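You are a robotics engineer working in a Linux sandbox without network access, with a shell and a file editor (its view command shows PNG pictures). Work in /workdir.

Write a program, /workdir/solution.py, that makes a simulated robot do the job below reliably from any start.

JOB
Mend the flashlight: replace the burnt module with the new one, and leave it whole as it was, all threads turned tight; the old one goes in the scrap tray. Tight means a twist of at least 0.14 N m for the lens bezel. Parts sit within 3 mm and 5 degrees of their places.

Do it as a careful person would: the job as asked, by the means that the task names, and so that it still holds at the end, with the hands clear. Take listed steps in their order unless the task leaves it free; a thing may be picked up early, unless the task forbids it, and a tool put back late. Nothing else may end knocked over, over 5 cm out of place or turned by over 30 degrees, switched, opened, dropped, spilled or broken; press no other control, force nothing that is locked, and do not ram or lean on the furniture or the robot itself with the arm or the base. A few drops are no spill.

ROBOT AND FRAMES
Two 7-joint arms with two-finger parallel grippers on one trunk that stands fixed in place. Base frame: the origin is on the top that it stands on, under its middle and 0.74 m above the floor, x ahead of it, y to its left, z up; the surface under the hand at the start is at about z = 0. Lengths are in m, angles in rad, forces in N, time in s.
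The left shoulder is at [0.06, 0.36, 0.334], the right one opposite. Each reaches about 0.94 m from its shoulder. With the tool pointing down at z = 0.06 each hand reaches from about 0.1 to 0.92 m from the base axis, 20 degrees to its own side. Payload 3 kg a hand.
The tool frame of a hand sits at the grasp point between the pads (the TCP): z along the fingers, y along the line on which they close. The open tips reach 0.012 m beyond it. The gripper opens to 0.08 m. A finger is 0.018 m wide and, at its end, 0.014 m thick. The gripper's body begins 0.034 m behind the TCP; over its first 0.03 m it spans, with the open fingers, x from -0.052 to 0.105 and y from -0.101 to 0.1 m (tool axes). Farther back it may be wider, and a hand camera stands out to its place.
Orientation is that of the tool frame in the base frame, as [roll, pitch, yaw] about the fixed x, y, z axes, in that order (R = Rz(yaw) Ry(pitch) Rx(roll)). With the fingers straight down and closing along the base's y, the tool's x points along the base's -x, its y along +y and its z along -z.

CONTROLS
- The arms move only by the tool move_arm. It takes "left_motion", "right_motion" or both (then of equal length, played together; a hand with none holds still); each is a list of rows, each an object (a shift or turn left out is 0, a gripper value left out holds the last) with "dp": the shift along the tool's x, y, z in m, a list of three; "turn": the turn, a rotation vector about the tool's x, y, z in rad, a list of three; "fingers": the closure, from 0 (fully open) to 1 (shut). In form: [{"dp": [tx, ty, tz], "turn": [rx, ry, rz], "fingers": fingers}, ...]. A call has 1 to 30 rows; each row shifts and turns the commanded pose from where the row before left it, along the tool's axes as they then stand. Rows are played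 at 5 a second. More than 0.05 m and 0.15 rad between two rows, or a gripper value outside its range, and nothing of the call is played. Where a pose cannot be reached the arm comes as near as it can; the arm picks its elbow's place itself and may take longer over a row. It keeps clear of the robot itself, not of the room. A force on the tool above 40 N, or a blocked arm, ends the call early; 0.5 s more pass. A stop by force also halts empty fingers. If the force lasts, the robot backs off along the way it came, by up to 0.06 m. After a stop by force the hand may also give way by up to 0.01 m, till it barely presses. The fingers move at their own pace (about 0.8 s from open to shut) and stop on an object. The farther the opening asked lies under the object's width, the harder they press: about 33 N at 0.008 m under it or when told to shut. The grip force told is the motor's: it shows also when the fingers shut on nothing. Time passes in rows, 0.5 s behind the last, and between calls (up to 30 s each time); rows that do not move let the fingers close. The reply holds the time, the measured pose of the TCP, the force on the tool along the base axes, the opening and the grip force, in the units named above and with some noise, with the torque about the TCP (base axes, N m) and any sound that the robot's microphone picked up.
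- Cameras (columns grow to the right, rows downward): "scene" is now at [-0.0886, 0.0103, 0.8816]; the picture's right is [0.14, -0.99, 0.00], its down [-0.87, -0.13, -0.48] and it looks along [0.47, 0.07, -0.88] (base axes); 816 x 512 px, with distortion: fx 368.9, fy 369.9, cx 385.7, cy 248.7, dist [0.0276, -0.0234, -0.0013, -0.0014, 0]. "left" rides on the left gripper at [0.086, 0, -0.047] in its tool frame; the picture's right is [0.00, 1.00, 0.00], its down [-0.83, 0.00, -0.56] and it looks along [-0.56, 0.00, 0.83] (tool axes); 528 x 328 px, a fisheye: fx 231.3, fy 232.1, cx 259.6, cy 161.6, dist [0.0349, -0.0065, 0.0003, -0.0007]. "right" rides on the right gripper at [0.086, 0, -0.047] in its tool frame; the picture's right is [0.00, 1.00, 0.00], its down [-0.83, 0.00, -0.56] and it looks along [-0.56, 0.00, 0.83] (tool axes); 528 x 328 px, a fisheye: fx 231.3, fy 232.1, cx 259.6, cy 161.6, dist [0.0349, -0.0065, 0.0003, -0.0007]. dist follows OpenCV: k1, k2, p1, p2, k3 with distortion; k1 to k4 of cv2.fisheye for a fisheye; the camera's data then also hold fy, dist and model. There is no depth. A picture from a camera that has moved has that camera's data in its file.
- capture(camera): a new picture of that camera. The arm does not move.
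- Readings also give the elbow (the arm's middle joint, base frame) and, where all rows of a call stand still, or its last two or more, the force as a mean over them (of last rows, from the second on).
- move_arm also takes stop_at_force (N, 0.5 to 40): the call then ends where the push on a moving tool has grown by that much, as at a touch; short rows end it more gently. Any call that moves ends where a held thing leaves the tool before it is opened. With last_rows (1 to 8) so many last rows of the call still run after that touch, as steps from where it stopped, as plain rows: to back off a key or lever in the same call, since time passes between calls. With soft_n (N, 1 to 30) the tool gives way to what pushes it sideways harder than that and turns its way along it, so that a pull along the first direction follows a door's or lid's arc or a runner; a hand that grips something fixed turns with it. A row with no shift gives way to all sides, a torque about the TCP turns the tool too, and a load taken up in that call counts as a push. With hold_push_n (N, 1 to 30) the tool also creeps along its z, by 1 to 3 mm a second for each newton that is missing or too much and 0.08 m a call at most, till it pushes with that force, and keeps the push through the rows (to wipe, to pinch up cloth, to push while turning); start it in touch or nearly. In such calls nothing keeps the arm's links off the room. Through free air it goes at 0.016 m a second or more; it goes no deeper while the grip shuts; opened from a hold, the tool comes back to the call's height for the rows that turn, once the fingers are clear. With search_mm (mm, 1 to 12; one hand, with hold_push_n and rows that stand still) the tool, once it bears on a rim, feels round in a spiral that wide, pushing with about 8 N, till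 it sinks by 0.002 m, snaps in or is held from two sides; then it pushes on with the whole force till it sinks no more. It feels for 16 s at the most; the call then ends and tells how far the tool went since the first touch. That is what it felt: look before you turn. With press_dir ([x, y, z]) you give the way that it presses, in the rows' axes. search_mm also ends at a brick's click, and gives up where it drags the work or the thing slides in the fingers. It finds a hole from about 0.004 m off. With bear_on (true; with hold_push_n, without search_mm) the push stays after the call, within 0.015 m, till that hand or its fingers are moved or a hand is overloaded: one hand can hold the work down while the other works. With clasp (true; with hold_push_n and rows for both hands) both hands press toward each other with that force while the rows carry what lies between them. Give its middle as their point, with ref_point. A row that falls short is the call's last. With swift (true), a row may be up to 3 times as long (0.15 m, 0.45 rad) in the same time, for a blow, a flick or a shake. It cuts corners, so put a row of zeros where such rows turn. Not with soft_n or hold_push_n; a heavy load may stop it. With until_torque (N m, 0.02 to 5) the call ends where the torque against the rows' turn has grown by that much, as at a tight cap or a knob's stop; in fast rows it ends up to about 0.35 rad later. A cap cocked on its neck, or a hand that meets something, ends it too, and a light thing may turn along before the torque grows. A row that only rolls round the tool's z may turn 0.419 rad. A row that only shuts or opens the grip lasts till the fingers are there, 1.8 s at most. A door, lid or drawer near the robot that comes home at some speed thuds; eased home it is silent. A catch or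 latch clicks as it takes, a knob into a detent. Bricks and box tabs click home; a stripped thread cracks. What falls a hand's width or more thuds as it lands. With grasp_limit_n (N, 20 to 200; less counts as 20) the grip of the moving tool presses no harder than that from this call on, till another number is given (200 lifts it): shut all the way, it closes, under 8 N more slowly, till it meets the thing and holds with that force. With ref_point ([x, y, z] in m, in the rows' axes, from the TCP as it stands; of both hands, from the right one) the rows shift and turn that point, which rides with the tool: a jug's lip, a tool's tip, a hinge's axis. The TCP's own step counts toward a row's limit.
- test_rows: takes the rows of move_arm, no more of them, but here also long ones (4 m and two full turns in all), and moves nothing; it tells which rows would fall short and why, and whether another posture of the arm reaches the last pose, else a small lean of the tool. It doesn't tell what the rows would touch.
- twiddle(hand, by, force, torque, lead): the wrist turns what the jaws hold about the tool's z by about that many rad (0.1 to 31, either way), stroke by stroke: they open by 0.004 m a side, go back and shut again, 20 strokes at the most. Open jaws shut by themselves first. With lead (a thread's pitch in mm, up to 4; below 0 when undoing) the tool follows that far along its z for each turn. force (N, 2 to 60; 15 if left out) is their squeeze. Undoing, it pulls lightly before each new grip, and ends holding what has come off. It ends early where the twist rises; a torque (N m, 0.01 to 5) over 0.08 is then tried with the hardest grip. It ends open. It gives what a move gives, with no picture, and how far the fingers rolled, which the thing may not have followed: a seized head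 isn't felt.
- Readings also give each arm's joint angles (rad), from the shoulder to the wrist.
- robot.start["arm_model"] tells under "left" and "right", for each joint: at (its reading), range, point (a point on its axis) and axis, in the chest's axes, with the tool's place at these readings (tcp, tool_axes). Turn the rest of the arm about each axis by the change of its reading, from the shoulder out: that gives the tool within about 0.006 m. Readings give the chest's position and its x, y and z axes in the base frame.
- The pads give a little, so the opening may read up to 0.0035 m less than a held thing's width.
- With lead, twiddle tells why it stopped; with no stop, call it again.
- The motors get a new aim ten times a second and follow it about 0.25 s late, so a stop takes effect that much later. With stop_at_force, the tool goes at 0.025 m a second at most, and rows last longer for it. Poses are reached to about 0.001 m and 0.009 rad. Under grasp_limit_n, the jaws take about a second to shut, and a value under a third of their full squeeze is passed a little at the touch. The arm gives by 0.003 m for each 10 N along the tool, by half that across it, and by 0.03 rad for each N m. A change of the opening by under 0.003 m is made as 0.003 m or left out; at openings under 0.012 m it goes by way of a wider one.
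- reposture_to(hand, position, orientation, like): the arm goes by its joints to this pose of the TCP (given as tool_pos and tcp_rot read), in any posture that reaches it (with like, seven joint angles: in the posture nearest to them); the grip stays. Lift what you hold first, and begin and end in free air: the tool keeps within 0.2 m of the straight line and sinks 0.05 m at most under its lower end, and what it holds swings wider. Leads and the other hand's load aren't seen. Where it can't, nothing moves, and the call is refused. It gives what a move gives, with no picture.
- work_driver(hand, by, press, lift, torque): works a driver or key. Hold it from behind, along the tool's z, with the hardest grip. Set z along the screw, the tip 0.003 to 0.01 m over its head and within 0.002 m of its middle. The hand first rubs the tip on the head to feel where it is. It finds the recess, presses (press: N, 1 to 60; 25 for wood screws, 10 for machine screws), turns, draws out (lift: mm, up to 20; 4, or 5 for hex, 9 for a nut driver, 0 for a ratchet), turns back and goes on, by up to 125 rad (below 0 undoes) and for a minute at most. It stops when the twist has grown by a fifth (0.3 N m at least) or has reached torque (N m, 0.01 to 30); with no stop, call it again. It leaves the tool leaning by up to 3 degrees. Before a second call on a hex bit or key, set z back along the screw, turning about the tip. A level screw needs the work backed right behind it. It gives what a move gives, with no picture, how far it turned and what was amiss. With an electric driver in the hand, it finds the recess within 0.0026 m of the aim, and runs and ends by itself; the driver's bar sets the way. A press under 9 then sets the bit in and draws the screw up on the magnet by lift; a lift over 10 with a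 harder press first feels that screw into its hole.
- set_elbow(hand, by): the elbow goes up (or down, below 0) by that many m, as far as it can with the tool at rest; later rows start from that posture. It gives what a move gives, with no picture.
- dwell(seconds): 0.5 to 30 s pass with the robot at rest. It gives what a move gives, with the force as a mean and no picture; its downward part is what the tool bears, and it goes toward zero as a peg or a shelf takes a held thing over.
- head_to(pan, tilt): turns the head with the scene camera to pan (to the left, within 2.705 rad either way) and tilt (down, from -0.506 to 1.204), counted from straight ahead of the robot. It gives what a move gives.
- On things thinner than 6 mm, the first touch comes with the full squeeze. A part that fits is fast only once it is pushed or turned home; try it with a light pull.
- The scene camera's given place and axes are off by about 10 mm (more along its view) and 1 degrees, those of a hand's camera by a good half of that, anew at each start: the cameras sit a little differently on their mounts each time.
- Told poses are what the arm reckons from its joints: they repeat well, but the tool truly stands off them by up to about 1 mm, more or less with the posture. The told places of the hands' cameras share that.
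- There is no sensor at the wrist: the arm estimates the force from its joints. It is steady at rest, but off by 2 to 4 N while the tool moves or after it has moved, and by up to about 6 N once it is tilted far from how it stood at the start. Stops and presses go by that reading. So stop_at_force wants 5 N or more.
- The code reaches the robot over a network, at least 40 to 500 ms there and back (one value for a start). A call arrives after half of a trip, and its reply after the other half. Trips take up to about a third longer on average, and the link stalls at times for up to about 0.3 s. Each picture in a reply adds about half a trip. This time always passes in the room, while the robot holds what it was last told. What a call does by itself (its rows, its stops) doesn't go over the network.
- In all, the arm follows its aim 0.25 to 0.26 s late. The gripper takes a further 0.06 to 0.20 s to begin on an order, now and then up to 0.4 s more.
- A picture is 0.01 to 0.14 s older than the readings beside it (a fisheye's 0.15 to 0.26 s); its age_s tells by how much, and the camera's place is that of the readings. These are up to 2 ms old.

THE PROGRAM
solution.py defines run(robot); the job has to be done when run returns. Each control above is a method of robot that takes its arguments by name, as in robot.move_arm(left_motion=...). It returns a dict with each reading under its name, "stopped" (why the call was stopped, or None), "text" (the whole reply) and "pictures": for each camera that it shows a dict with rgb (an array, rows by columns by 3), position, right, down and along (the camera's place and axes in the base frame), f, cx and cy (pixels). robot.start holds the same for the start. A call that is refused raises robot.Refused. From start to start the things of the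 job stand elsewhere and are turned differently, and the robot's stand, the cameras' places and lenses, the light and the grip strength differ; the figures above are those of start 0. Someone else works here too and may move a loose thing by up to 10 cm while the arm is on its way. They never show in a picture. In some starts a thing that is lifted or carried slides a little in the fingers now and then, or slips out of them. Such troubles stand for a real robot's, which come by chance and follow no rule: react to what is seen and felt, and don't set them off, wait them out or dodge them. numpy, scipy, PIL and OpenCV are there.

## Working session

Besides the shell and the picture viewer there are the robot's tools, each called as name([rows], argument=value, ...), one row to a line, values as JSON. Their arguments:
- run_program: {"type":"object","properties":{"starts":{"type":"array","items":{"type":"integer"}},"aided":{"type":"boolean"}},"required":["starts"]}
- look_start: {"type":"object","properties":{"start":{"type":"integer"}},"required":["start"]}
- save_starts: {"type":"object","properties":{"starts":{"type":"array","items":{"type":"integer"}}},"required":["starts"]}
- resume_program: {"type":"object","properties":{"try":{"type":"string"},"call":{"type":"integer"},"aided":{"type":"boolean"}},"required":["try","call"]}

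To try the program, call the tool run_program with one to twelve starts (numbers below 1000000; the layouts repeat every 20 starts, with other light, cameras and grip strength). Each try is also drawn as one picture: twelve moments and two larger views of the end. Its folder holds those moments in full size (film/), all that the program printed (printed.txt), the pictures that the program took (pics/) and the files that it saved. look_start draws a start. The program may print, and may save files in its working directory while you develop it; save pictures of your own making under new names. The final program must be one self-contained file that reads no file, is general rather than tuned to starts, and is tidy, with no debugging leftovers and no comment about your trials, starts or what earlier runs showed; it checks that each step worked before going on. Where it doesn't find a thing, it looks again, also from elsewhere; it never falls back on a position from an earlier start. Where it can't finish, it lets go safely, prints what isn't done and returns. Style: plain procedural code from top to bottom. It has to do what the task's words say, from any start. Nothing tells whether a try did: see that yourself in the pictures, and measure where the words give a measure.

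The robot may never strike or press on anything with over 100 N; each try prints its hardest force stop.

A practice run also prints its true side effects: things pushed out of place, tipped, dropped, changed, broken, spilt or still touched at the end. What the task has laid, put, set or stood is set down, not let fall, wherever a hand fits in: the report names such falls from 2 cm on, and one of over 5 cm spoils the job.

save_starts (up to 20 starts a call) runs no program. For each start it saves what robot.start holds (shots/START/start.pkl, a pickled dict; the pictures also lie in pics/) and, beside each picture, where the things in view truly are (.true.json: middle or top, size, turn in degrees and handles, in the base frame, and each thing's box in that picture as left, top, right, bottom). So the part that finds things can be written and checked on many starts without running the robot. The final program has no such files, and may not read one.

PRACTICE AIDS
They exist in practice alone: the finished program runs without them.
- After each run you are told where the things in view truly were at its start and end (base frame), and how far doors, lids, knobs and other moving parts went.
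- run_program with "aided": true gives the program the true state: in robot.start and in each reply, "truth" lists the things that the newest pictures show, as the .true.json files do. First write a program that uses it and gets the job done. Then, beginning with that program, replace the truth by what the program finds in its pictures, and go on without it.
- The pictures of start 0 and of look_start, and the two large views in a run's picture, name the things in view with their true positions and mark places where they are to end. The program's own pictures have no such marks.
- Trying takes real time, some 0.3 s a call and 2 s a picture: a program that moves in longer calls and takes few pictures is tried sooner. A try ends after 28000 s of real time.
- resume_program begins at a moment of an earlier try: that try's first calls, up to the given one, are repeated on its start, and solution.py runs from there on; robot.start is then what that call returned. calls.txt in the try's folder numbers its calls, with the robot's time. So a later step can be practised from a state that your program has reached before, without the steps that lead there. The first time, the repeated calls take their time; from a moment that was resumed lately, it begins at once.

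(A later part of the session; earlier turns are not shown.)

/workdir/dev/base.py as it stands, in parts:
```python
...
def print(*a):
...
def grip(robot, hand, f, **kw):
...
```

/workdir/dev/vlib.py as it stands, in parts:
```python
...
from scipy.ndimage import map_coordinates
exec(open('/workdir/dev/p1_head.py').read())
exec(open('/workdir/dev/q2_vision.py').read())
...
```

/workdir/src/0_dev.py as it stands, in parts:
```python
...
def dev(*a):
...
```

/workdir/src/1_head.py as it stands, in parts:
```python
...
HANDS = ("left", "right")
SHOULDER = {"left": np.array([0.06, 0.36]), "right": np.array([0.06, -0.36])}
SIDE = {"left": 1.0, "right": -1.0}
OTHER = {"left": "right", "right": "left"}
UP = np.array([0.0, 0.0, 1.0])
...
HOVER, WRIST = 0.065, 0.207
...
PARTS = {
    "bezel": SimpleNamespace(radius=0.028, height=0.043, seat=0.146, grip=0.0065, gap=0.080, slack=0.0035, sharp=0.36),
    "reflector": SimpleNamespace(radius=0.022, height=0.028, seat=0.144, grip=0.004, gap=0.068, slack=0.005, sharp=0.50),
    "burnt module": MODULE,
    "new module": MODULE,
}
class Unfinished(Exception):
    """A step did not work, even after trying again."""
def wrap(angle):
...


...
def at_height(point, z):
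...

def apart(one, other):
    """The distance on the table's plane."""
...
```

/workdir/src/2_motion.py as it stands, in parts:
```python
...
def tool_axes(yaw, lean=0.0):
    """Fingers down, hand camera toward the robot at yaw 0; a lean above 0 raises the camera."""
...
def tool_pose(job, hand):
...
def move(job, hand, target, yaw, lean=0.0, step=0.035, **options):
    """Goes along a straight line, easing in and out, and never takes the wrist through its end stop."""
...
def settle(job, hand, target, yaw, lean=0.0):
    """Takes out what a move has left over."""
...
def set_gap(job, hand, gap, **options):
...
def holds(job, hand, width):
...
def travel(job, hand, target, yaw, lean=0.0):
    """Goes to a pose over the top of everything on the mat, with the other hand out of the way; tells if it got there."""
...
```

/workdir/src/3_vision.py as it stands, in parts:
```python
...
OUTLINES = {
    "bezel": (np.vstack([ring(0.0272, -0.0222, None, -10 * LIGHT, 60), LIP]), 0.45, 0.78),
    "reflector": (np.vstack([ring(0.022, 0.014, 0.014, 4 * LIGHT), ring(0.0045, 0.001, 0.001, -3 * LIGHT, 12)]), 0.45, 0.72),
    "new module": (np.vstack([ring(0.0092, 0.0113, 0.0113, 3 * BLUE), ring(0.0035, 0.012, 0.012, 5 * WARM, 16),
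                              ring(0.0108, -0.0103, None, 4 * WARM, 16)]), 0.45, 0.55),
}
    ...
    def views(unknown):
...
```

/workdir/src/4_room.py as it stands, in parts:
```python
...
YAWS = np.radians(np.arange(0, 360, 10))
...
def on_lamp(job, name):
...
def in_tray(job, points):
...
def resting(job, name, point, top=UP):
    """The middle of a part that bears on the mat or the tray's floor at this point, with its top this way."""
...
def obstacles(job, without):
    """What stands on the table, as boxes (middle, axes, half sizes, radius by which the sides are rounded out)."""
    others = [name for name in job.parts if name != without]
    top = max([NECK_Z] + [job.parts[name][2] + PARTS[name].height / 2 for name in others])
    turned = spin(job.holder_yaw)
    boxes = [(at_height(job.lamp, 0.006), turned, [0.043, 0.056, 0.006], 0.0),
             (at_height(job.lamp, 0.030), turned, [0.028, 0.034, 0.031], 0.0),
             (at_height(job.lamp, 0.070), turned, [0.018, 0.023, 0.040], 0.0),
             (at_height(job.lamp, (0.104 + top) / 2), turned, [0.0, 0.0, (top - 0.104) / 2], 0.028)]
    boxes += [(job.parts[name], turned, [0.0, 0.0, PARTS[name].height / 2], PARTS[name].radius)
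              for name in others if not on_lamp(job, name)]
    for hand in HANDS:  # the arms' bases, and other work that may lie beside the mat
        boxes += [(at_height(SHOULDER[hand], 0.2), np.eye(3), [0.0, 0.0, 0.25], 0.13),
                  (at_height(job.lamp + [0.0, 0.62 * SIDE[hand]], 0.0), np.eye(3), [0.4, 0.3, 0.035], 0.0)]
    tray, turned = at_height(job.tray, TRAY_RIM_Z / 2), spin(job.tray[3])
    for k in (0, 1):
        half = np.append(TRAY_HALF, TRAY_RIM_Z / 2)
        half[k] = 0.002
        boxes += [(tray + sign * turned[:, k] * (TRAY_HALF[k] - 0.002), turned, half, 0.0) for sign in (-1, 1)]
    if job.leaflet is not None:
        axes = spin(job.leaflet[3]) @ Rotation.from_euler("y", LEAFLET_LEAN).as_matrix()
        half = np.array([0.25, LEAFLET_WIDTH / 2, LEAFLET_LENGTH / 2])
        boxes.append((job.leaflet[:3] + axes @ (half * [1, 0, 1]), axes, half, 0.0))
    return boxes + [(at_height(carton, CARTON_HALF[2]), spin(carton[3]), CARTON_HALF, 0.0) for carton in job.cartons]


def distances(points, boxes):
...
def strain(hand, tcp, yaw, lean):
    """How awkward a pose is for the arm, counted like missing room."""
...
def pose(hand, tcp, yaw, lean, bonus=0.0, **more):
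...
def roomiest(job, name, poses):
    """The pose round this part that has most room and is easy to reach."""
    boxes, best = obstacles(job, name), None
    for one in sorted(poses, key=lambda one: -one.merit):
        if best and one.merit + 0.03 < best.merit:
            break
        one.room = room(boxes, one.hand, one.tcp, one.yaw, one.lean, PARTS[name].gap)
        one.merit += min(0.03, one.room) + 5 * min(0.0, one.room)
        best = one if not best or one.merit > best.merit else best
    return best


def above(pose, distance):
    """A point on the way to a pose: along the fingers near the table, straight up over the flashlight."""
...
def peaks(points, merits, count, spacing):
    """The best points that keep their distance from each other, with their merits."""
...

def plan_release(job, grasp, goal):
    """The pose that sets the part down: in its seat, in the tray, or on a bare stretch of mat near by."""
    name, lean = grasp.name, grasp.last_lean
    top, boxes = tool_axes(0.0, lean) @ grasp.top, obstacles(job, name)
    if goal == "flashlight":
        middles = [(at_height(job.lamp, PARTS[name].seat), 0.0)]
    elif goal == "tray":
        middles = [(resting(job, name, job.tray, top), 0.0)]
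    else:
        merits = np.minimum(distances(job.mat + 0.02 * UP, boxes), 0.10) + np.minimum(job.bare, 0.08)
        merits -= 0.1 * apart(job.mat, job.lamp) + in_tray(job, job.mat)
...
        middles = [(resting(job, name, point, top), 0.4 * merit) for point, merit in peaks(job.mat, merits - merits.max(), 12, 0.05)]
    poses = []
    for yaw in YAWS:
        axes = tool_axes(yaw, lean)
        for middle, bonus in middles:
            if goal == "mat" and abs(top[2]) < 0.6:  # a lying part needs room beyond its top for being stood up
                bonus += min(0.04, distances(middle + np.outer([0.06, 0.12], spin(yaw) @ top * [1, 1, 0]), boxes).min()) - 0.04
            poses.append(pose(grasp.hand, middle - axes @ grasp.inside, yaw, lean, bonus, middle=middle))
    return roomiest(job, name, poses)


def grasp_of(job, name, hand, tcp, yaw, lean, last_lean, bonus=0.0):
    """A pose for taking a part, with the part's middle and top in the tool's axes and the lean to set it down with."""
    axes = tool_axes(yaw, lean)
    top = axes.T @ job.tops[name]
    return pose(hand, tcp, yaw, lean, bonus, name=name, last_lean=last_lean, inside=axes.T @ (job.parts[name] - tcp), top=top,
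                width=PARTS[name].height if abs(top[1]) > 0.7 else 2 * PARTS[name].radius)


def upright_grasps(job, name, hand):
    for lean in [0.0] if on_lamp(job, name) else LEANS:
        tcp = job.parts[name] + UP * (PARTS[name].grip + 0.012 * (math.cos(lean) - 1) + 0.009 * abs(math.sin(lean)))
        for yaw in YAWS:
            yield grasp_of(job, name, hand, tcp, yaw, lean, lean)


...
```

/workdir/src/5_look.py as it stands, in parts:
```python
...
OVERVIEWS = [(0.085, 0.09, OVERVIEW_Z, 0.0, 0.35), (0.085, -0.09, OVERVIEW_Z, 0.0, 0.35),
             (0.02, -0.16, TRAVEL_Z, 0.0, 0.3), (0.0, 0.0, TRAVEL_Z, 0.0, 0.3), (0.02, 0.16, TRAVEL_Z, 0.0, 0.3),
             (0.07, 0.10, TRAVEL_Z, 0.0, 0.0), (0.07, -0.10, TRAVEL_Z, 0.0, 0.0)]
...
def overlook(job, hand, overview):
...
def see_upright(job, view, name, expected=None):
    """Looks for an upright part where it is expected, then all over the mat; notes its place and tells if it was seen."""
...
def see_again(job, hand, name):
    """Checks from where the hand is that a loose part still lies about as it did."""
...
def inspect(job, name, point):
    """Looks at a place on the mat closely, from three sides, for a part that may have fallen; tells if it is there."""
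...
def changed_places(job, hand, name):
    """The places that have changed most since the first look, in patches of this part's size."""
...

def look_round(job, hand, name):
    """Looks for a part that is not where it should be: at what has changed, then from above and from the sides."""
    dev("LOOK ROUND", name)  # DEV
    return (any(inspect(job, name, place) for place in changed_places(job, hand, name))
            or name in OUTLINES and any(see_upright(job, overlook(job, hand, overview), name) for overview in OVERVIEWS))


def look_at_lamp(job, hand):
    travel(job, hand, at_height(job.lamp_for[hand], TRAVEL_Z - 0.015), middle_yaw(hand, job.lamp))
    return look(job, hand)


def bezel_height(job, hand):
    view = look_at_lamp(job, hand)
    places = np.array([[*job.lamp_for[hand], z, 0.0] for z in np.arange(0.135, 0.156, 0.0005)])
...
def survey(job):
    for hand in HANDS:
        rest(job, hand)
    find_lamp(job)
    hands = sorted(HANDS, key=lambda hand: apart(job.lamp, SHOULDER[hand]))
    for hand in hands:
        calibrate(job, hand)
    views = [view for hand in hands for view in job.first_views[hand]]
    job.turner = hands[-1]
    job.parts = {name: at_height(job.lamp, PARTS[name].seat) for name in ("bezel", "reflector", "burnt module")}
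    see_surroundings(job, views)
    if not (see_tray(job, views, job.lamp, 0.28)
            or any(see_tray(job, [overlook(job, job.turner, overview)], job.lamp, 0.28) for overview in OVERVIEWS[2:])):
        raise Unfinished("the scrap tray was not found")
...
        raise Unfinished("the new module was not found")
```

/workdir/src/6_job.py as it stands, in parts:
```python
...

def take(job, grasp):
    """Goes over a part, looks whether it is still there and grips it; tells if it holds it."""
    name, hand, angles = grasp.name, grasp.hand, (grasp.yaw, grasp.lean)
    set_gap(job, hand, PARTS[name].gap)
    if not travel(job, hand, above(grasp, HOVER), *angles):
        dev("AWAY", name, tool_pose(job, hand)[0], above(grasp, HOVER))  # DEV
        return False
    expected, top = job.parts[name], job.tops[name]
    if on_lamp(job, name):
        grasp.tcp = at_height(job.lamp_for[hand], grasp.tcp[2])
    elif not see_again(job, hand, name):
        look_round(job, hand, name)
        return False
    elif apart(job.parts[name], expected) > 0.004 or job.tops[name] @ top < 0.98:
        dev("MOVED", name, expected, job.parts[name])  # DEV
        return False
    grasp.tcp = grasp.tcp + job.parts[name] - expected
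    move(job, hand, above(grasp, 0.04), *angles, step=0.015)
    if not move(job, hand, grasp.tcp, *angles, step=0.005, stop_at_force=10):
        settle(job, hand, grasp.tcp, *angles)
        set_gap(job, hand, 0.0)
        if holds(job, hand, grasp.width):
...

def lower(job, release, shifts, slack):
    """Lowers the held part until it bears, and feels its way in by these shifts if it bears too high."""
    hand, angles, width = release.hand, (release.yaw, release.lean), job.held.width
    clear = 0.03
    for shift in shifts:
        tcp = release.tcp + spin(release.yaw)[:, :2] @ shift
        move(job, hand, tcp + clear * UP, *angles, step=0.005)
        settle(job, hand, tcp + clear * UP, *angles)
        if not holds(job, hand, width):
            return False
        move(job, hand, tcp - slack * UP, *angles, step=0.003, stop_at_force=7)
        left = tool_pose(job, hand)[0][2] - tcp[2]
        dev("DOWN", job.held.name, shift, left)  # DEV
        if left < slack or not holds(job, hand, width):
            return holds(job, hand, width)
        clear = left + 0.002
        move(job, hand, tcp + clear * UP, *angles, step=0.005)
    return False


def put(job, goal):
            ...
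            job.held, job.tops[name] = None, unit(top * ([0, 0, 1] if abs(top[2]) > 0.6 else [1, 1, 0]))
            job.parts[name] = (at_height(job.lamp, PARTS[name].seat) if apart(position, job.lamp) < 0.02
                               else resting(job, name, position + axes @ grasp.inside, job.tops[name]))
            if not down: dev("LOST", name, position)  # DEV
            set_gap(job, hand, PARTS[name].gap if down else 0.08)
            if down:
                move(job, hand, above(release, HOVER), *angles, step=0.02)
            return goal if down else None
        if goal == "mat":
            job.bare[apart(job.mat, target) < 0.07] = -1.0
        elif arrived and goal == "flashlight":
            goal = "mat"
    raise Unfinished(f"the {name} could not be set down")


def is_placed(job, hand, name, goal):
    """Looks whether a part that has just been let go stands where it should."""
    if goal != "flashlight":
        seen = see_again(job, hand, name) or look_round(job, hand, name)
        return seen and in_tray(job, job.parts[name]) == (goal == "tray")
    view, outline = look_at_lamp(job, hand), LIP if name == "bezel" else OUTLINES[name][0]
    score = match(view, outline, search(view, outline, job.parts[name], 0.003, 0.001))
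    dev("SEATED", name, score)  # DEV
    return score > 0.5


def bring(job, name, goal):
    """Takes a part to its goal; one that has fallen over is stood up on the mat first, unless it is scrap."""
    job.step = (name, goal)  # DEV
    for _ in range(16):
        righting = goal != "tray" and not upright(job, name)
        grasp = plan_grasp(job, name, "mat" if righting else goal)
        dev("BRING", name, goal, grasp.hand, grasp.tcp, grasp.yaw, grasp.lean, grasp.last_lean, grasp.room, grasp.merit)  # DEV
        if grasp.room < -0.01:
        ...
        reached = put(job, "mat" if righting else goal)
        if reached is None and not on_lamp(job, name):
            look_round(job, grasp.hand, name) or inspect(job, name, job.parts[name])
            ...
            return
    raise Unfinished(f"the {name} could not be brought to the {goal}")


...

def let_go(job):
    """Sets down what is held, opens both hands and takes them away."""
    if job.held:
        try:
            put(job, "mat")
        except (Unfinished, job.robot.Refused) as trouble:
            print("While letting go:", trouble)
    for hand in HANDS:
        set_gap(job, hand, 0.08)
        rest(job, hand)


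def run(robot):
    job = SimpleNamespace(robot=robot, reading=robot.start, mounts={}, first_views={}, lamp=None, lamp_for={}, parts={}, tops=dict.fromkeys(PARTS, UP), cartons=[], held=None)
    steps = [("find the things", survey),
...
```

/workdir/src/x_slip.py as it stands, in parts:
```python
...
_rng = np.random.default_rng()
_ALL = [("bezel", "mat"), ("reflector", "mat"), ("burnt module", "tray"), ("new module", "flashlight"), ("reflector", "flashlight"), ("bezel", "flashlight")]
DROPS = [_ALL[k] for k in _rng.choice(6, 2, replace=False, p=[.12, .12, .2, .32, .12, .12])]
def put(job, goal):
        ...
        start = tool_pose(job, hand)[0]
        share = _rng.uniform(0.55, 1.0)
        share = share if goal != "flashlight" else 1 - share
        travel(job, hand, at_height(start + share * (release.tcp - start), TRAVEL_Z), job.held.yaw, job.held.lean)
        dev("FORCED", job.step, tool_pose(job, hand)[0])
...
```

View /workdir/my/s1.png

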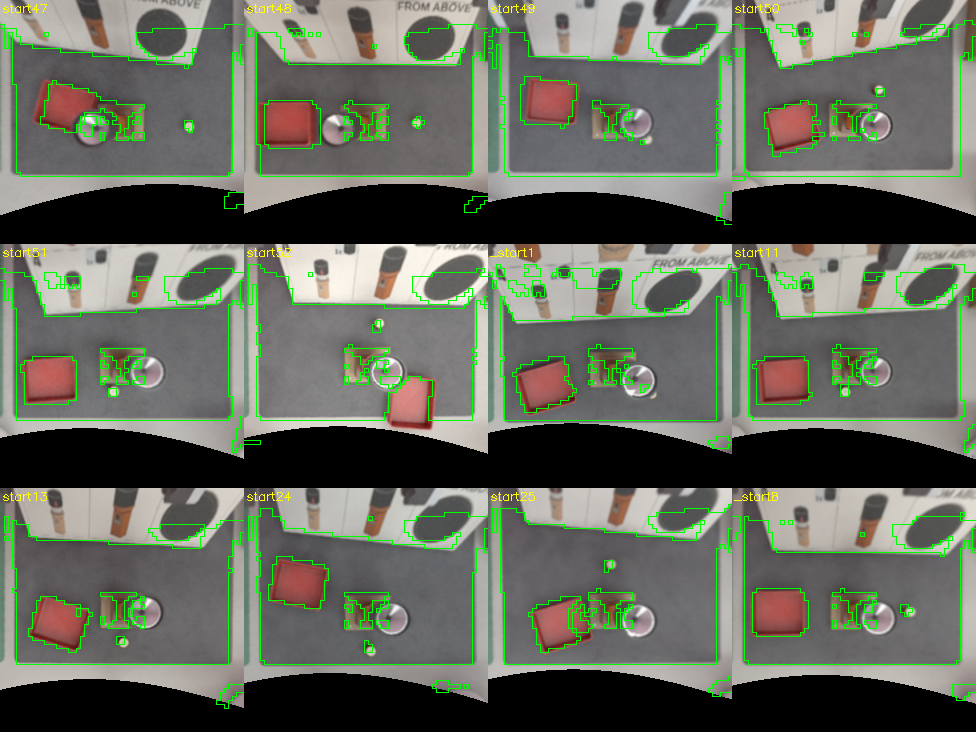

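```bash
cd /workdir/src && python3 - <<'E'
def sub(f,a,b):
    s=open(f).read(); assert s.count(a)==1,(f,a,s.count(a)); open(f,'w').write(s.replace(a,b))
def between(f,a,b,new):
    s=open(f).read(); i=s.index(a); j=s.index(b,i) if b else len(s); open(f,'w').write(s[:i]+new+s[j:])

sub('4_room.py','''    for hand in HANDS:  # the arms' bases, and other work that may lie beside the mat
''','''    boxes.append((MAST, np.eye(3), [0.0, 0.0, 0.9], 0.09))
    for hand in HANDS:  # the arms' bases, and other work that may lie beside the mat
''')
sub('1_head.py','SIDE = {','MAST = np.array([-0.05, 0.0, 0.0])\nSIDE = {')
between('4_room.py','def plan_release(','def grasp_of(','''def mat_spots(job, name):
    """The barest stretches of mat near the flashlight, each with what it lacks against the best one."""
    merits = np.minimum(distances(job.mat + 0.02 * UP, obstacles(job, name)), 0.10) + np.minimum(job.bare, 0.08)
    merits -= 0.1 * apart(job.mat, job.lamp) + in_tray(job, job.mat) + 0.2 * (job.bare < PARTS[name].radius + 0.015)
    merits -= sum(2 * np.maximum(0.0, 0.36 - apart(job.mat, SHOULDER[hand])) ** 2 for hand in HANDS)
    return list(peaks(job.mat, 0.4 * (merits - merits.max()), 12, 0.05))


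def lack_for_righting(boxes, middle, top):
    """The room and the ease that would be missing for standing up a part that lies here with its top this way."""
    beyond = distances(middle + np.outer([0.06, 0.12], top * [1, 1, 0]), boxes).min()
    return max(0.0, 0.04 - beyond) + min(strain(hand, middle, math.atan2(-top[1], -top[0]), -0.44) for hand in HANDS)


def plan_release(job, grasp, goal):
    """The pose that sets the part down: in its seat, in the tray or on the mat."""
    name, lean = grasp.name, grasp.last_lean
    boxes, poses = obstacles(job, name), []
    for point, bonus in mat_spots(job, name) if goal == "mat" else [(job.tray, 0.0)]:
        for yaw in YAWS:
            axes = tool_axes(yaw, lean)
            top = axes @ grasp.top
            middle = at_height(job.lamp, PARTS[name].seat) if goal == "flashlight" else resting(job, name, point, top)
            lack = lack_for_righting(boxes, middle, top) if goal == "mat" and abs(top[2]) < 0.6 else 0.0
            poses.append(pose(grasp.hand, middle - axes @ grasp.inside, yaw, lean, bonus - lack, middle=middle))
    return roomiest(job, name, poses)


''')
between('4_room.py','def grasp_of(','def upright_grasps(','''def grasp_of(job, name, hand, tcp, yaw, lean, last_lean, bonus=0.0):
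    """A pose for taking a part, with the part's middle and top in the tool's axes and the lean to set it down with."""
    axes = tool_axes(yaw, lean)
    return pose(hand, tcp, yaw, lean, bonus, name=name, last_lean=last_lean,
                inside=axes.T @ (job.parts[name] - tcp), top=axes.T @ job.tops[name])


''')
between('5_look.py','def look_round(','def look_at_lamp(','''def look_round(job, hand, name):
    """Finds a part that is not where it should be: at what has changed, from above and the sides, or where it last was."""
    dev("LOOK ROUND", name)  # DEV
    for _ in range(2):
        if any(inspect(job, name, place) for place in changed_places(job, hand, name)):
            return
        if name in OUTLINES and any(see_upright(job, overlook(job, hand, overview), name) for overview in OVERVIEWS):
            inspect(job, name, job.parts[name])
            return
    if not (on_lamp(job, name) or inspect(job, name, job.parts[name])):
        raise Unfinished(f"the {name} was not found again")


''')
sub('5_look.py','''    if not (any(see_upright(job, view, "new module") for view in views[::-1]) or look_round(job, job.turner, "new module")):
''','''    if not (any(see_upright(job, view, "new module") for view in views[::-1])
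            or any(see_upright(job, overlook(job, job.turner, overview), "new module") for overview in OVERVIEWS)):
''')
between('6_job.py','def take(','def lower(','''def grip(job, grasp):
    """Shuts the fingers and notes the width; tells if they hold the part. On its hollow ends they may sink in."""
    part = PARTS[grasp.name]
    set_gap(job, grasp.hand, 0.0)
    felt = job.reading[grasp.hand + "_gripper_width"]
    grasp.width = np.clip(felt, part.height - 0.01, part.height) if abs(grasp.top[1]) > 0.7 else 2 * part.radius
    return holds(job, grasp.hand, grasp.width)


def take(job, grasp):
    """Goes over a part, looks whether it is still there and grips it; tells if it holds it."""
    name, hand, angles = grasp.name, grasp.hand, (grasp.yaw, grasp.lean)
    expected, top = job.parts[name], job.tops[name]
    set_gap(job, hand, PARTS[name].gap)
    if on_lamp(job, name):
        grasp.tcp = at_height(job.lamp_for[hand], grasp.tcp[2])
    elif travel(job, hand, above(grasp, HOVER), *angles):
        if not see_again(job, hand, name):
            look_round(job, hand, name)
        if apart(job.parts[name], expected) > 0.004 or job.tops[name] @ top < 0.98:
            dev("MOVED", name, expected, job.parts[name])  # DEV
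            return False
        grasp.tcp = grasp.tcp + job.parts[name] - expected
    if not travel(job, hand, above(grasp, HOVER), *angles):
        dev("AWAY", name, tool_pose(job, hand)[0], above(grasp, HOVER))  # DEV
        job.unreached.append(grasp)
        return False
    move(job, hand, above(grasp, 0.04), *angles, step=0.015)
    if not move(job, hand, grasp.tcp, *angles, step=0.005, stop_at_force=10):
        settle(job, hand, grasp.tcp, *angles)
        if grip(job, grasp):
            job.held = grasp
            return True
    dev("MISSED", name, tool_pose(job, hand)[0], job.reading[hand + "_gripper_width"])  # DEV
    job.unreached.append(grasp)
    set_gap(job, hand, PARTS[name].gap)
    look_round(job, hand, name)
    return False


''')
between('6_job.py','''        seen = see_again(job, hand, name) or look_round''','    view, outline = look_at_lamp','''        if not see_again(job, hand, name):
            look_round(job, hand, name)
        return in_tray(job, job.parts[name]) == (goal == "tray")
''')
between('6_job.py','''        if reached is None and not on_lamp''','    raise Unfinished(f"the {name} could not be brought','''        if reached is None:
            if not on_lamp(job, name):
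                look_round(job, grasp.hand, name)
        elif righting or reached != goal:
            if not inspect(job, name, job.parts[name]):
                look_round(job, grasp.hand, name)
        elif is_placed(job, grasp.hand, name, goal):
            return
''')
sub('6_job.py','''        if goal == "mat":
            job.bare[apart(job.mat, target) < 0.07] = -1.0
        elif arrived and goal == "flashlight":
''','''        if not arrived:
            job.unreached.append(release)
        elif goal == "mat":
            job.bare[apart(job.mat, target) < 0.07] = 0.0
        elif goal == "flashlight":
''')
sub('6_job.py','cartons=[], held=None)','cartons=[], unreached=[], held=None)')
sub('4_room.py','''        one.merit += min(0.03, one.room) + 5 * min(0.0, one.room)
''','''        failures = sum(old.hand == one.hand and apart(old.tcp, one.tcp) < 0.02 and abs(wrap(old.yaw - one.yaw)) < 0.6
                       for old in job.unreached)
        one.merit += min(0.03, one.room) + 5 * min(0.0, one.room) - 0.02 * failures
''')
sub('4_room.py','"""The pose round this part that has most room and is easy to reach."""','"""The pose round this part that has most room, is easy to reach, and is unlike those that have failed."""')
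between('6_job.py','def let_go(','def run(','''def let_go(job):
    """Sets down what is held, opens both hands and takes them away, the one at work first."""
    steps = [(put, "mat")] if job.held else []
    for hand in sorted(HANDS, key=lambda hand: abs(tool_pose(job, hand)[0][1])):
        steps += [(set_gap, hand, 0.08), (rest, hand)]
    for step, *arguments in steps:
        try:
            step(job, *arguments)
        except (Unfinished, job.robot.Refused) as trouble:
            print("While letting go:", trouble)


''')
E
sed -i 's/unreached/failed_poses/g' 4_room.py 6_job.py
python3 - <<'E'
s=open('/workdir/src/x_slip.py').read()
s=s.replace("job.held.yaw, job.held.lean)","job.held.yaw, job.held.lean + _rng.choice([-1, 1]) * _rng.uniform(0.15, 0.4))")
s=s.replace("p=[.12, .12, .2, .32, .12, .12]","p=[.15, .15, .1, .3, .15, .15]").replace("share = _rng.uniform(0.55, 1.0)","share = _rng.uniform(0.55, 1.0) if goal != 'tray' else 0.45")
open('/workdir/src/x_slip.py','w').write(s)
E
./build.sh x_slip.py
```

```text
1105 ../solution.py
```

run_program(starts=[0,1,22,23,26,27,28,29], aided=true)

```text
start 0: the program ran to its end; ended at 354 s after 195 calls; force stops 0; side effects: lamp module burnt was dropped, not set down; picture: runs/024_start0/film.png
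truly, at the start (base frame, m): new module middle [0.45, 0.044, 0.013], turned 136.0 degrees; reflector middle [0.325, -0.03, 0.144], turned -90.0 degrees; lens bezel middle [0.325, -0.03, 0.142], turned -90.0 degrees; burnt module middle [0.325, -0.03, 0.131], turned -90.0 degrees; scrap tray top [0.358, 0.127, 0.006], turned -78.0 degrees; carton of reflectors middle [0.59, -0.435, 0.075], turned -94.0 degrees; flashlight leaflet middle [0.619, -0.011, 0.135], turned -85.0 degrees; brass thumb nut middle [0.44, 0.34, 0.009], turned -90.0 degrees; brass thumb nut middle [0.44, 0.415, 0.009], turned -90.0 degrees
truly, at the end (base frame, m): new module middle [0.45, 0.044, 0.013], turned 136.0 degrees; reflector middle [0.336, -0.23, 0.016], turned -90.0 degrees; lens bezel middle [0.435, -0.16, 0.023], turned -120.0 degrees; burnt module middle [0.514, -0.106, 0.013], turned 134.0 degrees; scrap tray top [0.356, 0.141, 0.006], turned -82.0 degrees; red work lamp middle [0.365, -0.67, 0.028], turned -90.0 degrees; pressure bar middle [0.365, 0.492, 0.009], turned 0.0 degrees; carton of reflectors middle [0.59, -0.435, 0.075], turned -94.0 degrees; jig leaflet middle [0.634, 0.69, 0.135], turned -90.0 degrees; short led strip middle [0.31, 0.436, 0.027], turned 180.0 degrees; yellow work lamp middle [0.365, -0.775, 0.028], turned -90.0 degrees; short led strip middle [0.31, 0.405, 0.027], turned 180.0 degrees; brass thumb nut middle [0.44, 0.415, 0.009], turned -90.0 degrees; short led strip middle [0.31, 0.374, 0.027], turned 180.0 degrees
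Stopped because there is no room to take the burnt module. Not done: put the burnt module in the scrap tray, seat the new module, seat the reflector, set the bezel on, screw the bezel tight.

start 1: the program ran to its end; ended at 693 s after 331 calls; force stops 0; side effects: none; picture: runs/024_start1/film.png
truly, at the start (base frame, m): new module middle [0.27, -0.115, 0.013], turned -87.0 degrees; reflector middle [0.325, -0.03, 0.144], turned -90.0 degrees; lens bezel middle [0.325, -0.03, 0.142], turned -90.0 degrees; scrap tray top [0.285, 0.129, 0.006], turned -74.0 degrees; flashlight leaflet middle [0.544, -0.002, 0.135], turned -88.0 degrees; carton of reflectors middle [0.59, -0.435, 0.075], turned -94.0 degrees; flashlight middle [0.325, -0.03, 0.071], turned -90.0 degrees; brass thumb nut middle [0.44, 0.34, 0.009], turned -90.0 degrees; brass thumb nut middle [0.44, 0.415, 0.009], turned -90.0 degrees; short led strip middle [0.31, 0.312, 0.027], turned 180.0 degrees; short led strip middle [0.31, 0.343, 0.027], turned 180.0 degrees
truly, at the end (base frame, m): new module middle [0.325, -0.03, 0.131], turned -179.0 degrees; reflector middle [0.325, -0.03, 0.144], turned -118.0 degrees; lens bezel middle [0.325, -0.03, 0.142], turned -84.0 degrees; burnt module middle [0.284, 0.128, 0.017], turned -99.0 degrees; scrap tray top [0.285, 0.128, 0.006], turned -74.0 degrees; red work lamp middle [0.365, -0.67, 0.028], turned -90.0 degrees; pressure bar middle [0.365, 0.492, 0.009], turned 0.0 degrees; jig leaflet middle [0.634, 0.69, 0.135], turned -90.0 degrees; carton of reflectors middle [0.59, -0.435, 0.075], turned -94.0 degrees; short led strip middle [0.31, 0.436, 0.027], turned 180.0 degrees; short led strip middle [0.31,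 0.405, 0.027], turned 180.0 degrees; yellow work lamp middle [0.365, -0.775, 0.028], turned -90.0 degrees; brass thumb nut middle [0.44, 0.415, 0.009], turned -90.0 degrees; short led strip middle [0.31, 0.374, 0.027], turned 180.0 degrees
The flashlight is mended and the burnt module is in the scrap tray.

start 22: the program ran to its end; ended at 532 s after 314 calls; force stops 0; side effects: none; picture: runs/024_start22/film.png
truly, at the start (base frame, m): new module middle [0.235, 0.075, 0.013], turned 137.0 degrees; reflector middle [0.325, 0.07, 0.144], turned -90.0 degrees; lens bezel middle [0.325, 0.07, 0.142], turned -90.0 degrees; burnt module middle [0.325, 0.07, 0.131], turned -90.0 degrees; scrap tray top [0.403, -0.079, 0.006], turned -113.0 degrees; carton of reflectors middle [0.59, -0.335, 0.075], turned -94.0 degrees; flashlight leaflet middle [0.624, 0.053, 0.135], turned -87.0 degrees; brass thumb nut middle [0.44, 0.44, 0.009], turned -90.0 degrees; short led strip middle [0.31, 0.412, 0.027], turned 180.0 degrees; flashlight middle [0.325, 0.07, 0.071], turned -90.0 degrees; short led strip middle [0.31, 0.443, 0.027], turned 180.0 degrees; short led strip middle [0.31, 0.474, 0.027], turned 180.0 degrees; brass thumb nut middle [0.44, 0.515, 0.009], turned -90.0 degrees; short led strip middle [0.31, 0.505, 0.027], turned 180.0 degrees; scrap tray middle [0.403, -0.079, 0.016], turned -113.0 degrees; short led strip middle [0.31, 0.536, 0.027], turned 180.0 degrees
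truly, at the end (base frame, m): reflector middle [0.326, 0.07, 0.144], turned -93.0 degrees; lens bezel middle [0.325, 0.07, 0.142], turned -123.0 degrees; burnt module middle [0.402, -0.079, 0.017], turned -89.0 degrees; scrap tray top [0.403, -0.079, 0.006], turned -113.0 degrees; red work lamp middle [0.365, -0.57, 0.028], turned -90.0 degrees; yellow work lamp middle [0.365, -0.675, 0.028], turned -90.0 degrees; short led strip middle [0.31, 0.536, 0.027], turned 180.0 degrees; short led strip middle [0.31, 0.505, 0.027], turned 180.0 degrees; pressure bar middle [0.365, 0.592, 0.009], turned 0.0 degrees; brass thumb nut middle [0.44, 0.515, 0.009], turned -90.0 degrees; short led strip middle [0.31, 0.474, 0.027], turned 180.0 degrees; short led strip middle [0.31, 0.443, 0.027], turned 180.0 degrees; brass thumb nut middle [0.44, 0.44, 0.009], turned -90.0 degrees; short led strip middle [0.31, 0.412, 0.027], turned 180.0 degrees; jig leaflet middle [0.634, 0.79, 0.135], turned -90.0 degrees; carton of reflectors middle [0.59, -0.335, 0.075], turned -94.0 degrees
The flashlight is mended and the burnt module is in the scrap tray.

start 23: the program ran to its end; ended at 1409 s after 637 calls; force stops 0; side effects: none; picture: runs/024_start23/film.png
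truly, at the start (base frame, m): new module middle [0.384, -0.104, 0.013], turned -23.0 degrees; reflector middle [0.325, -0.03, 0.144], turned -90.0 degrees; lens bezel middle [0.325, -0.03, 0.142], turned -90.0 degrees; burnt module middle [0.325, -0.03, 0.131], turned -90.0 degrees; scrap tray top [0.337, 0.153, 0.006], turned -80.0 degrees; flashlight leaflet middle [0.553, -0.003, 0.135], turned -81.0 degrees; flashlight middle [0.325, -0.03, 0.071], turned -90.0 degrees; carton of reflectors middle [0.59, -0.435, 0.075], turned -94.0 degrees; brass thumb nut middle [0.44, 0.34, 0.009], turned -90.0 degrees; scrap tray middle [0.337, 0.153, 0.016], turned -80.0 degrees; short led strip middle [0.309, 0.312, 0.027], turned 180.0 degrees; short led strip middle [0.309, 0.343, 0.027], turned 180.0 degrees; short led strip middle [0.309, 0.374, 0.027], turned 180.0 degrees; brass thumb nut middle [0.44, 0.415, 0.009], turned -90.0 degrees; short led strip middle [0.309, 0.405, 0.027], turned 180.0 degrees; short led strip middle [0.309, 0.436, 0.027], turned 180.0 degrees
truly, at the end (base frame, m): new module middle [0.235, 0.07, 0.013], turned -180.0 degrees; reflector middle [0.264, -0.18, 0.016], turned -140.0 degrees; lens bezel middle [0.384, -0.22, 0.023], turned -131.0 degrees; burnt module middle [0.335, 0.153, 0.017], turned -109.0 degrees; scrap tray top [0.337, 0.153, 0.006], turned -80.0 degrees; red work lamp middle [0.365, -0.67, 0.028], turned -90.0 degrees; pressure bar middle [0.365, 0.492, 0.009], turned 0.0 degrees; carton of reflectors middle [0.59, -0.435, 0.075], turned -94.0 degrees; jig leaflet middle [0.634, 0.69, 0.135], turned -90.0 degrees; short led strip middle [0.309, 0.436, 0.027], turned 180.0 degrees; yellow work lamp middle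 [0.365, -0.775, 0.028], turned -90.0 degrees; short led strip middle [0.309, 0.405, 0.027], turned 180.0 degrees; brass thumb nut middle [0.44, 0.415, 0.009], turned -90.0 degrees; short led strip middle [0.309, 0.374, 0.027], turned 180.0 degrees
Stopped because the new module could not be brought to the flashlight. Not done: seat the new module, seat the reflector, set the bezel on, screw the bezel tight.

start 26: the program ran to its end; ended at 828 s after 424 calls; force stops 0; side effects: none; picture: runs/024_start26/film.png
truly, at the start (base frame, m): new module middle [0.272, -0.005, 0.013], turned 54.0 degrees; reflector middle [0.325, 0.07, 0.144], turned -90.0 degrees; lens bezel middle [0.325, 0.07, 0.142], turned -90.0 degrees; burnt module middle [0.325, 0.07, 0.131], turned -90.0 degrees; scrap tray top [0.427, 0.153, 0.006], turned -93.0 degrees; carton of reflectors middle [0.59, -0.335, 0.075], turned -94.0 degrees; flashlight leaflet middle [0.612, 0.044, 0.135], turned -91.0 degrees; brass thumb nut middle [0.44, 0.44, 0.009], turned -90.0 degrees; brass thumb nut middle [0.44, 0.515, 0.009], turned -90.0 degrees
truly, at the end (base frame, m): new module middle [0.05, -0.075, 0.011], turned 70.0 degrees; reflector middle [0.435, -0.029, 0.016], turned 22.0 degrees; lens bezel middle [0.345, -0.09, 0.023], turned 164.0 degrees; burnt module middle [0.427, 0.153, 0.017], turned -128.0 degrees; scrap tray top [0.428, 0.155, 0.006], turned -94.0 degrees; red work lamp middle [0.365, -0.57, 0.028], turned -90.0 degrees; short led strip middle [0.309, 0.536, 0.027], turned 180.0 degrees; yellow work lamp middle [0.365, -0.675, 0.028], turned -90.0 degrees; short led strip middle [0.309, 0.505, 0.027], turned 180.0 degrees; pressure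 bar middle [0.365, 0.592, 0.009], turned 0.0 degrees; brass thumb nut middle [0.44, 0.515, 0.009], turned -90.0 degrees; short led strip middle [0.309, 0.474, 0.027], turned 180.0 degrees; short led strip middle [0.309, 0.443, 0.027], turned 180.0 degrees; brass thumb nut middle [0.44, 0.44, 0.009], turned -90.0 degrees; short led strip middle [0.309, 0.412, 0.027], turned 180.0 degrees; jig leaflet middle [0.634, 0.79, 0.135], turned -90.0 degrees
Stopped because the new module was not found again. Not done: seat the new module, seat the reflector, set the bezel on, screw the bezel tight.

start 27: the program ran to its end; ended at 616 s after 325 calls; force stops 0; side effects: none; picture: runs/024_start27/film.png
truly, at the start (base frame, m): new module middle [0.315, -0.191, 0.013], turned 102.0 degrees; reflector middle [0.325, -0.03, 0.144], turned -90.0 degrees; lens bezel middle [0.325, -0.03, 0.142], turned -90.0 degrees; burnt module middle [0.325, -0.03, 0.131], turned -90.0 degrees; scrap tray top [0.357, 0.094, 0.006], turned -105.0 degrees; flashlight leaflet middle [0.584, -0.001, 0.135], turned -97.0 degrees; brass thumb nut middle [0.44, 0.34, 0.009], turned -90.0 degrees; carton of reflectors middle [0.59, -0.435, 0.075], turned -94.0 degrees; scrap tray middle [0.357, 0.094, 0.016], turned -105.0 degrees; flashlight middle [0.325, -0.03, 0.071], turned -90.0 degrees; brass thumb nut middle [0.44, 0.415, 0.009], turned -90.0 degrees; short led strip middle [0.309, 0.312, 0.027], turned 180.0 degrees; short led strip middle [0.309, 0.343, 0.027], turned 180.0 degrees
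truly, at the end (base frame, m): new module middle [0.325, -0.03, 0.131], turned -137.0 degrees; reflector middle [0.324, -0.031, 0.144], turned -101.0 degrees; lens bezel middle [0.325, -0.03, 0.142], turned 167.0 degrees; burnt module middle [0.356, 0.093, 0.017], turned -60.0 degrees; scrap tray top [0.358, 0.094, 0.006], turned -105.0 degrees; red work lamp middle [0.365, -0.67, 0.028], turned -90.0 degrees; pressure bar middle [0.365, 0.492, 0.009], turned 0.0 degrees; jig leaflet middle [0.634, 0.69, 0.135], turned -90.0 degrees; carton of reflectors middle [0.59, -0.435, 0.075], turned -94.0 degrees; short led strip middle [0.309, 0.436, 0.027], turned 180.0 degrees; short led strip middle [0.309, 0.405, 0.027], turned 180.0 degrees; yellow work lamp middle [0.365, -0.775, 0.028], turned -90.0 degrees; brass thumb nut middle [0.44, 0.415, 0.009], turned -90.0 degrees; short led strip middle [0.309, 0.374, 0.027], turned 180.0 degrees; short led strip middle [0.309, 0.343, 0.027], turned 180.0 degrees
The flashlight is mended and the burnt module is in the scrap tray.

start 28: the program ran to its end; ended at 1212 s after 616 calls; force stops 0; side effects: none; picture: runs/024_start28/film.png
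truly, at the start (base frame, m): new module middle [0.326, -0.158, 0.013], turned 73.0 degrees; reflector middle [0.325, -0.03, 0.144], turned -90.0 degrees; lens bezel middle [0.325, -0.03, 0.142], turned -90.0 degrees; burnt module middle [0.325, -0.03, 0.131], turned -90.0 degrees; scrap tray top [0.321, 0.148, 0.006], turned -89.0 degrees; carton of reflectors middle [0.59, -0.435, 0.075], turned -94.0 degrees; flashlight leaflet middle [0.565, -0.046, 0.135], turned -91.0 degrees; brass thumb nut middle [0.44, 0.34, 0.009], turned -90.0 degrees; scrap tray middle [0.321, 0.148, 0.016], turned -89.0 degrees; short led strip middle [0.309, 0.312, 0.027], turned 180.0 degrees; flashlight middle [0.325, -0.03, 0.071], turned -90.0 degrees; short led strip middle [0.309, 0.343, 0.027], turned 180.0 degrees; brass thumb nut middle [0.44, 0.415, 0.009], turned -90.0 degrees; short led strip middle [0.309, 0.374, 0.027], turned 180.0 degrees; short led strip middle [0.309, 0.405, 0.027], turned 180.0 degrees; short led strip middle [0.309, 0.436, 0.027], turned 180.0 degrees
truly, at the end (base frame, m): new module middle [0.325, -0.03, 0.131], turned -157.0 degrees; reflector middle [0.341, 0.063, 0.024], turned 165.0 degrees; lens bezel middle [0.394, -0.21, 0.023], turned -50.0 degrees; burnt module middle [0.321, 0.143, 0.017], turned -80.0 degrees; scrap tray top [0.32, 0.144, 0.006], turned -88.0 degrees; red work lamp middle [0.365, -0.67, 0.028], turned -90.0 degrees; pressure bar middle [0.365, 0.492, 0.009], turned 0.0 degrees; jig leaflet middle [0.634, 0.69, 0.135], turned -90.0 degrees; carton of reflectors middle [0.59, -0.435, 0.075], turned -94.0 degrees; short led strip middle [0.309, 0.436, 0.027], turned 180.0 degrees; short led strip middle [0.309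, 0.405, 0.027], turned 180.0 degrees; yellow work lamp middle [0.365, -0.775, 0.028], turned -90.0 degrees; brass thumb nut middle [0.44, 0.415, 0.009], turned -90.0 degrees; short led strip middle [0.309, 0.374, 0.027], turned 180.0 degrees; short led strip middle [0.309, 0.343, 0.027], turned 180.0 degrees
Stopped because the reflector could not be brought to the flashlight. Not done: seat the reflector, set the bezel on, screw the bezel tight.

start 29: the program ran to its end; ended at 1295 s after 695 calls; force stops 0; side effects: none; picture: runs/024_start29/film.png
truly, at the start (base frame, m): new module middle [0.282, -0.056, 0.013], turned 17.0 degrees; reflector middle [0.325, 0.02, 0.144], turned -90.0 degrees; lens bezel middle [0.325, 0.02, 0.142], turned -90.0 degrees; burnt module middle [0.325, 0.02, 0.131], turned -90.0 degrees; scrap tray top [0.374, 0.172, 0.006], turned -96.0 degrees; flashlight leaflet middle [0.576, 0.006, 0.135], turned -93.0 degrees; scrap tray middle [0.374, 0.172, 0.016], turned -96.0 degrees; carton of reflectors middle [0.59, -0.385, 0.075], turned -94.0 degrees; flashlight middle [0.325, 0.02, 0.071], turned -90.0 degrees; brass thumb nut middle [0.44, 0.39, 0.009], turned -90.0 degrees; short led strip middle [0.309, 0.362, 0.027], turned 180.0 degrees; short led strip middle [0.309, 0.393, 0.027], turned 180.0 degrees; short led strip middle [0.309, 0.424, 0.027], turned 180.0 degrees; brass thumb nut middle [0.44, 0.465, 0.009], turned -90.0 degrees; short led strip middle [0.309, 0.455, 0.027], turned 180.0 degrees; short led strip middle [0.309, 0.486, 0.027], turned 180.0 degrees
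truly, at the end (base frame, m): new module middle [0.416, -0.08, 0.013], turned 10.0 degrees; reflector middle [0.245, -0.19, 0.016], turned -49.0 degrees; lens bezel middle [0.376, -0.214, 0.023], turned -101.0 degrees; burnt module middle [0.37, 0.172, 0.017], turned -49.0 degrees; scrap tray top [0.374, 0.172, 0.006], turned -96.0 degrees; red work lamp middle [0.365, -0.62, 0.028], turned -90.0 degrees; pressure bar middle [0.365, 0.542, 0.009], turned 0.0 degrees; short led strip middle [0.309, 0.486, 0.027], turned 180.0 degrees; yellow work lamp middle [0.365, -0.725, 0.028], turned -90.0 degrees; short led strip middle [0.309, 0.455, 0.027], turned 180.0 degrees; brass thumb nut middle [0.44, 0.465, 0.009], turned -90.0 degrees; short led strip middle [0.309, 0.424, 0.027], turned 180.0 degrees; jig leaflet middle [0.634, 0.74, 0.135], turned -90.0 degrees; carton of reflectors middle [0.59, -0.385, 0.075], turned -94.0 degrees; short led strip middle [0.309, 0.393, 0.027], turned 180.0 degrees; brass thumb nut middle [0.44, 0.39, 0.009], turned -90.0 degrees
Stopped because the new module could not be brought to the flashlight. Not done: seat the new module, seat the reflector, set the bezel on, screw the bezel tight.
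```

```bash
cd /workdir; ls runs | tail -30; cat dev/story.sh; wc -l src/*.py
```

```text
019_start42
019_start44
019_start45
019_start46
019_start47
019_start48
019_start49
019_start50
019_start51
019_start52
020_start8
021_start13
021_start4
022_start22
022_start33
022_start4
023_start1
023_start11
023_start13
023_start24
023_start25
023_start8
024_start0
024_start1
024_start22
024_start23
024_start26
024_start27
024_start28
024_start29
#!/bin/sh
# story of the recoveries in these runs
for r in "$@"; do echo "== $r: $(tail -1 $r/printed.txt | cut -c1-110)"; grep -E '^(FORCED|LOST|MISSED|AWAY|STUCK|MOVED|LOOK|INSPECT|BRING)|NOTE' $r/log.txt | grep -v -E "NOTE \['heard: (thud|click)'\]" | sed -e 's/.*NOTE/NOTE/; s/out of reach, approached as far as the arm can//; s/  */ /g' | awk '/^BRING/{k=$2$3; if(k!=last){last=k;next}} {print}' | cut -c1-${W:-105} | uniq; done
   17 src/0_dev.py
   62 src/1_head.py
  125 src/2_motion.py
  202 src/3_vision.py
  209 src/4_room.py
  220 src/5_look.py
  253 src/6_job.py
   56 src/x_drop.py
   17 src/x_slip.py
   46 src/x_topple.py
 1207 total
```

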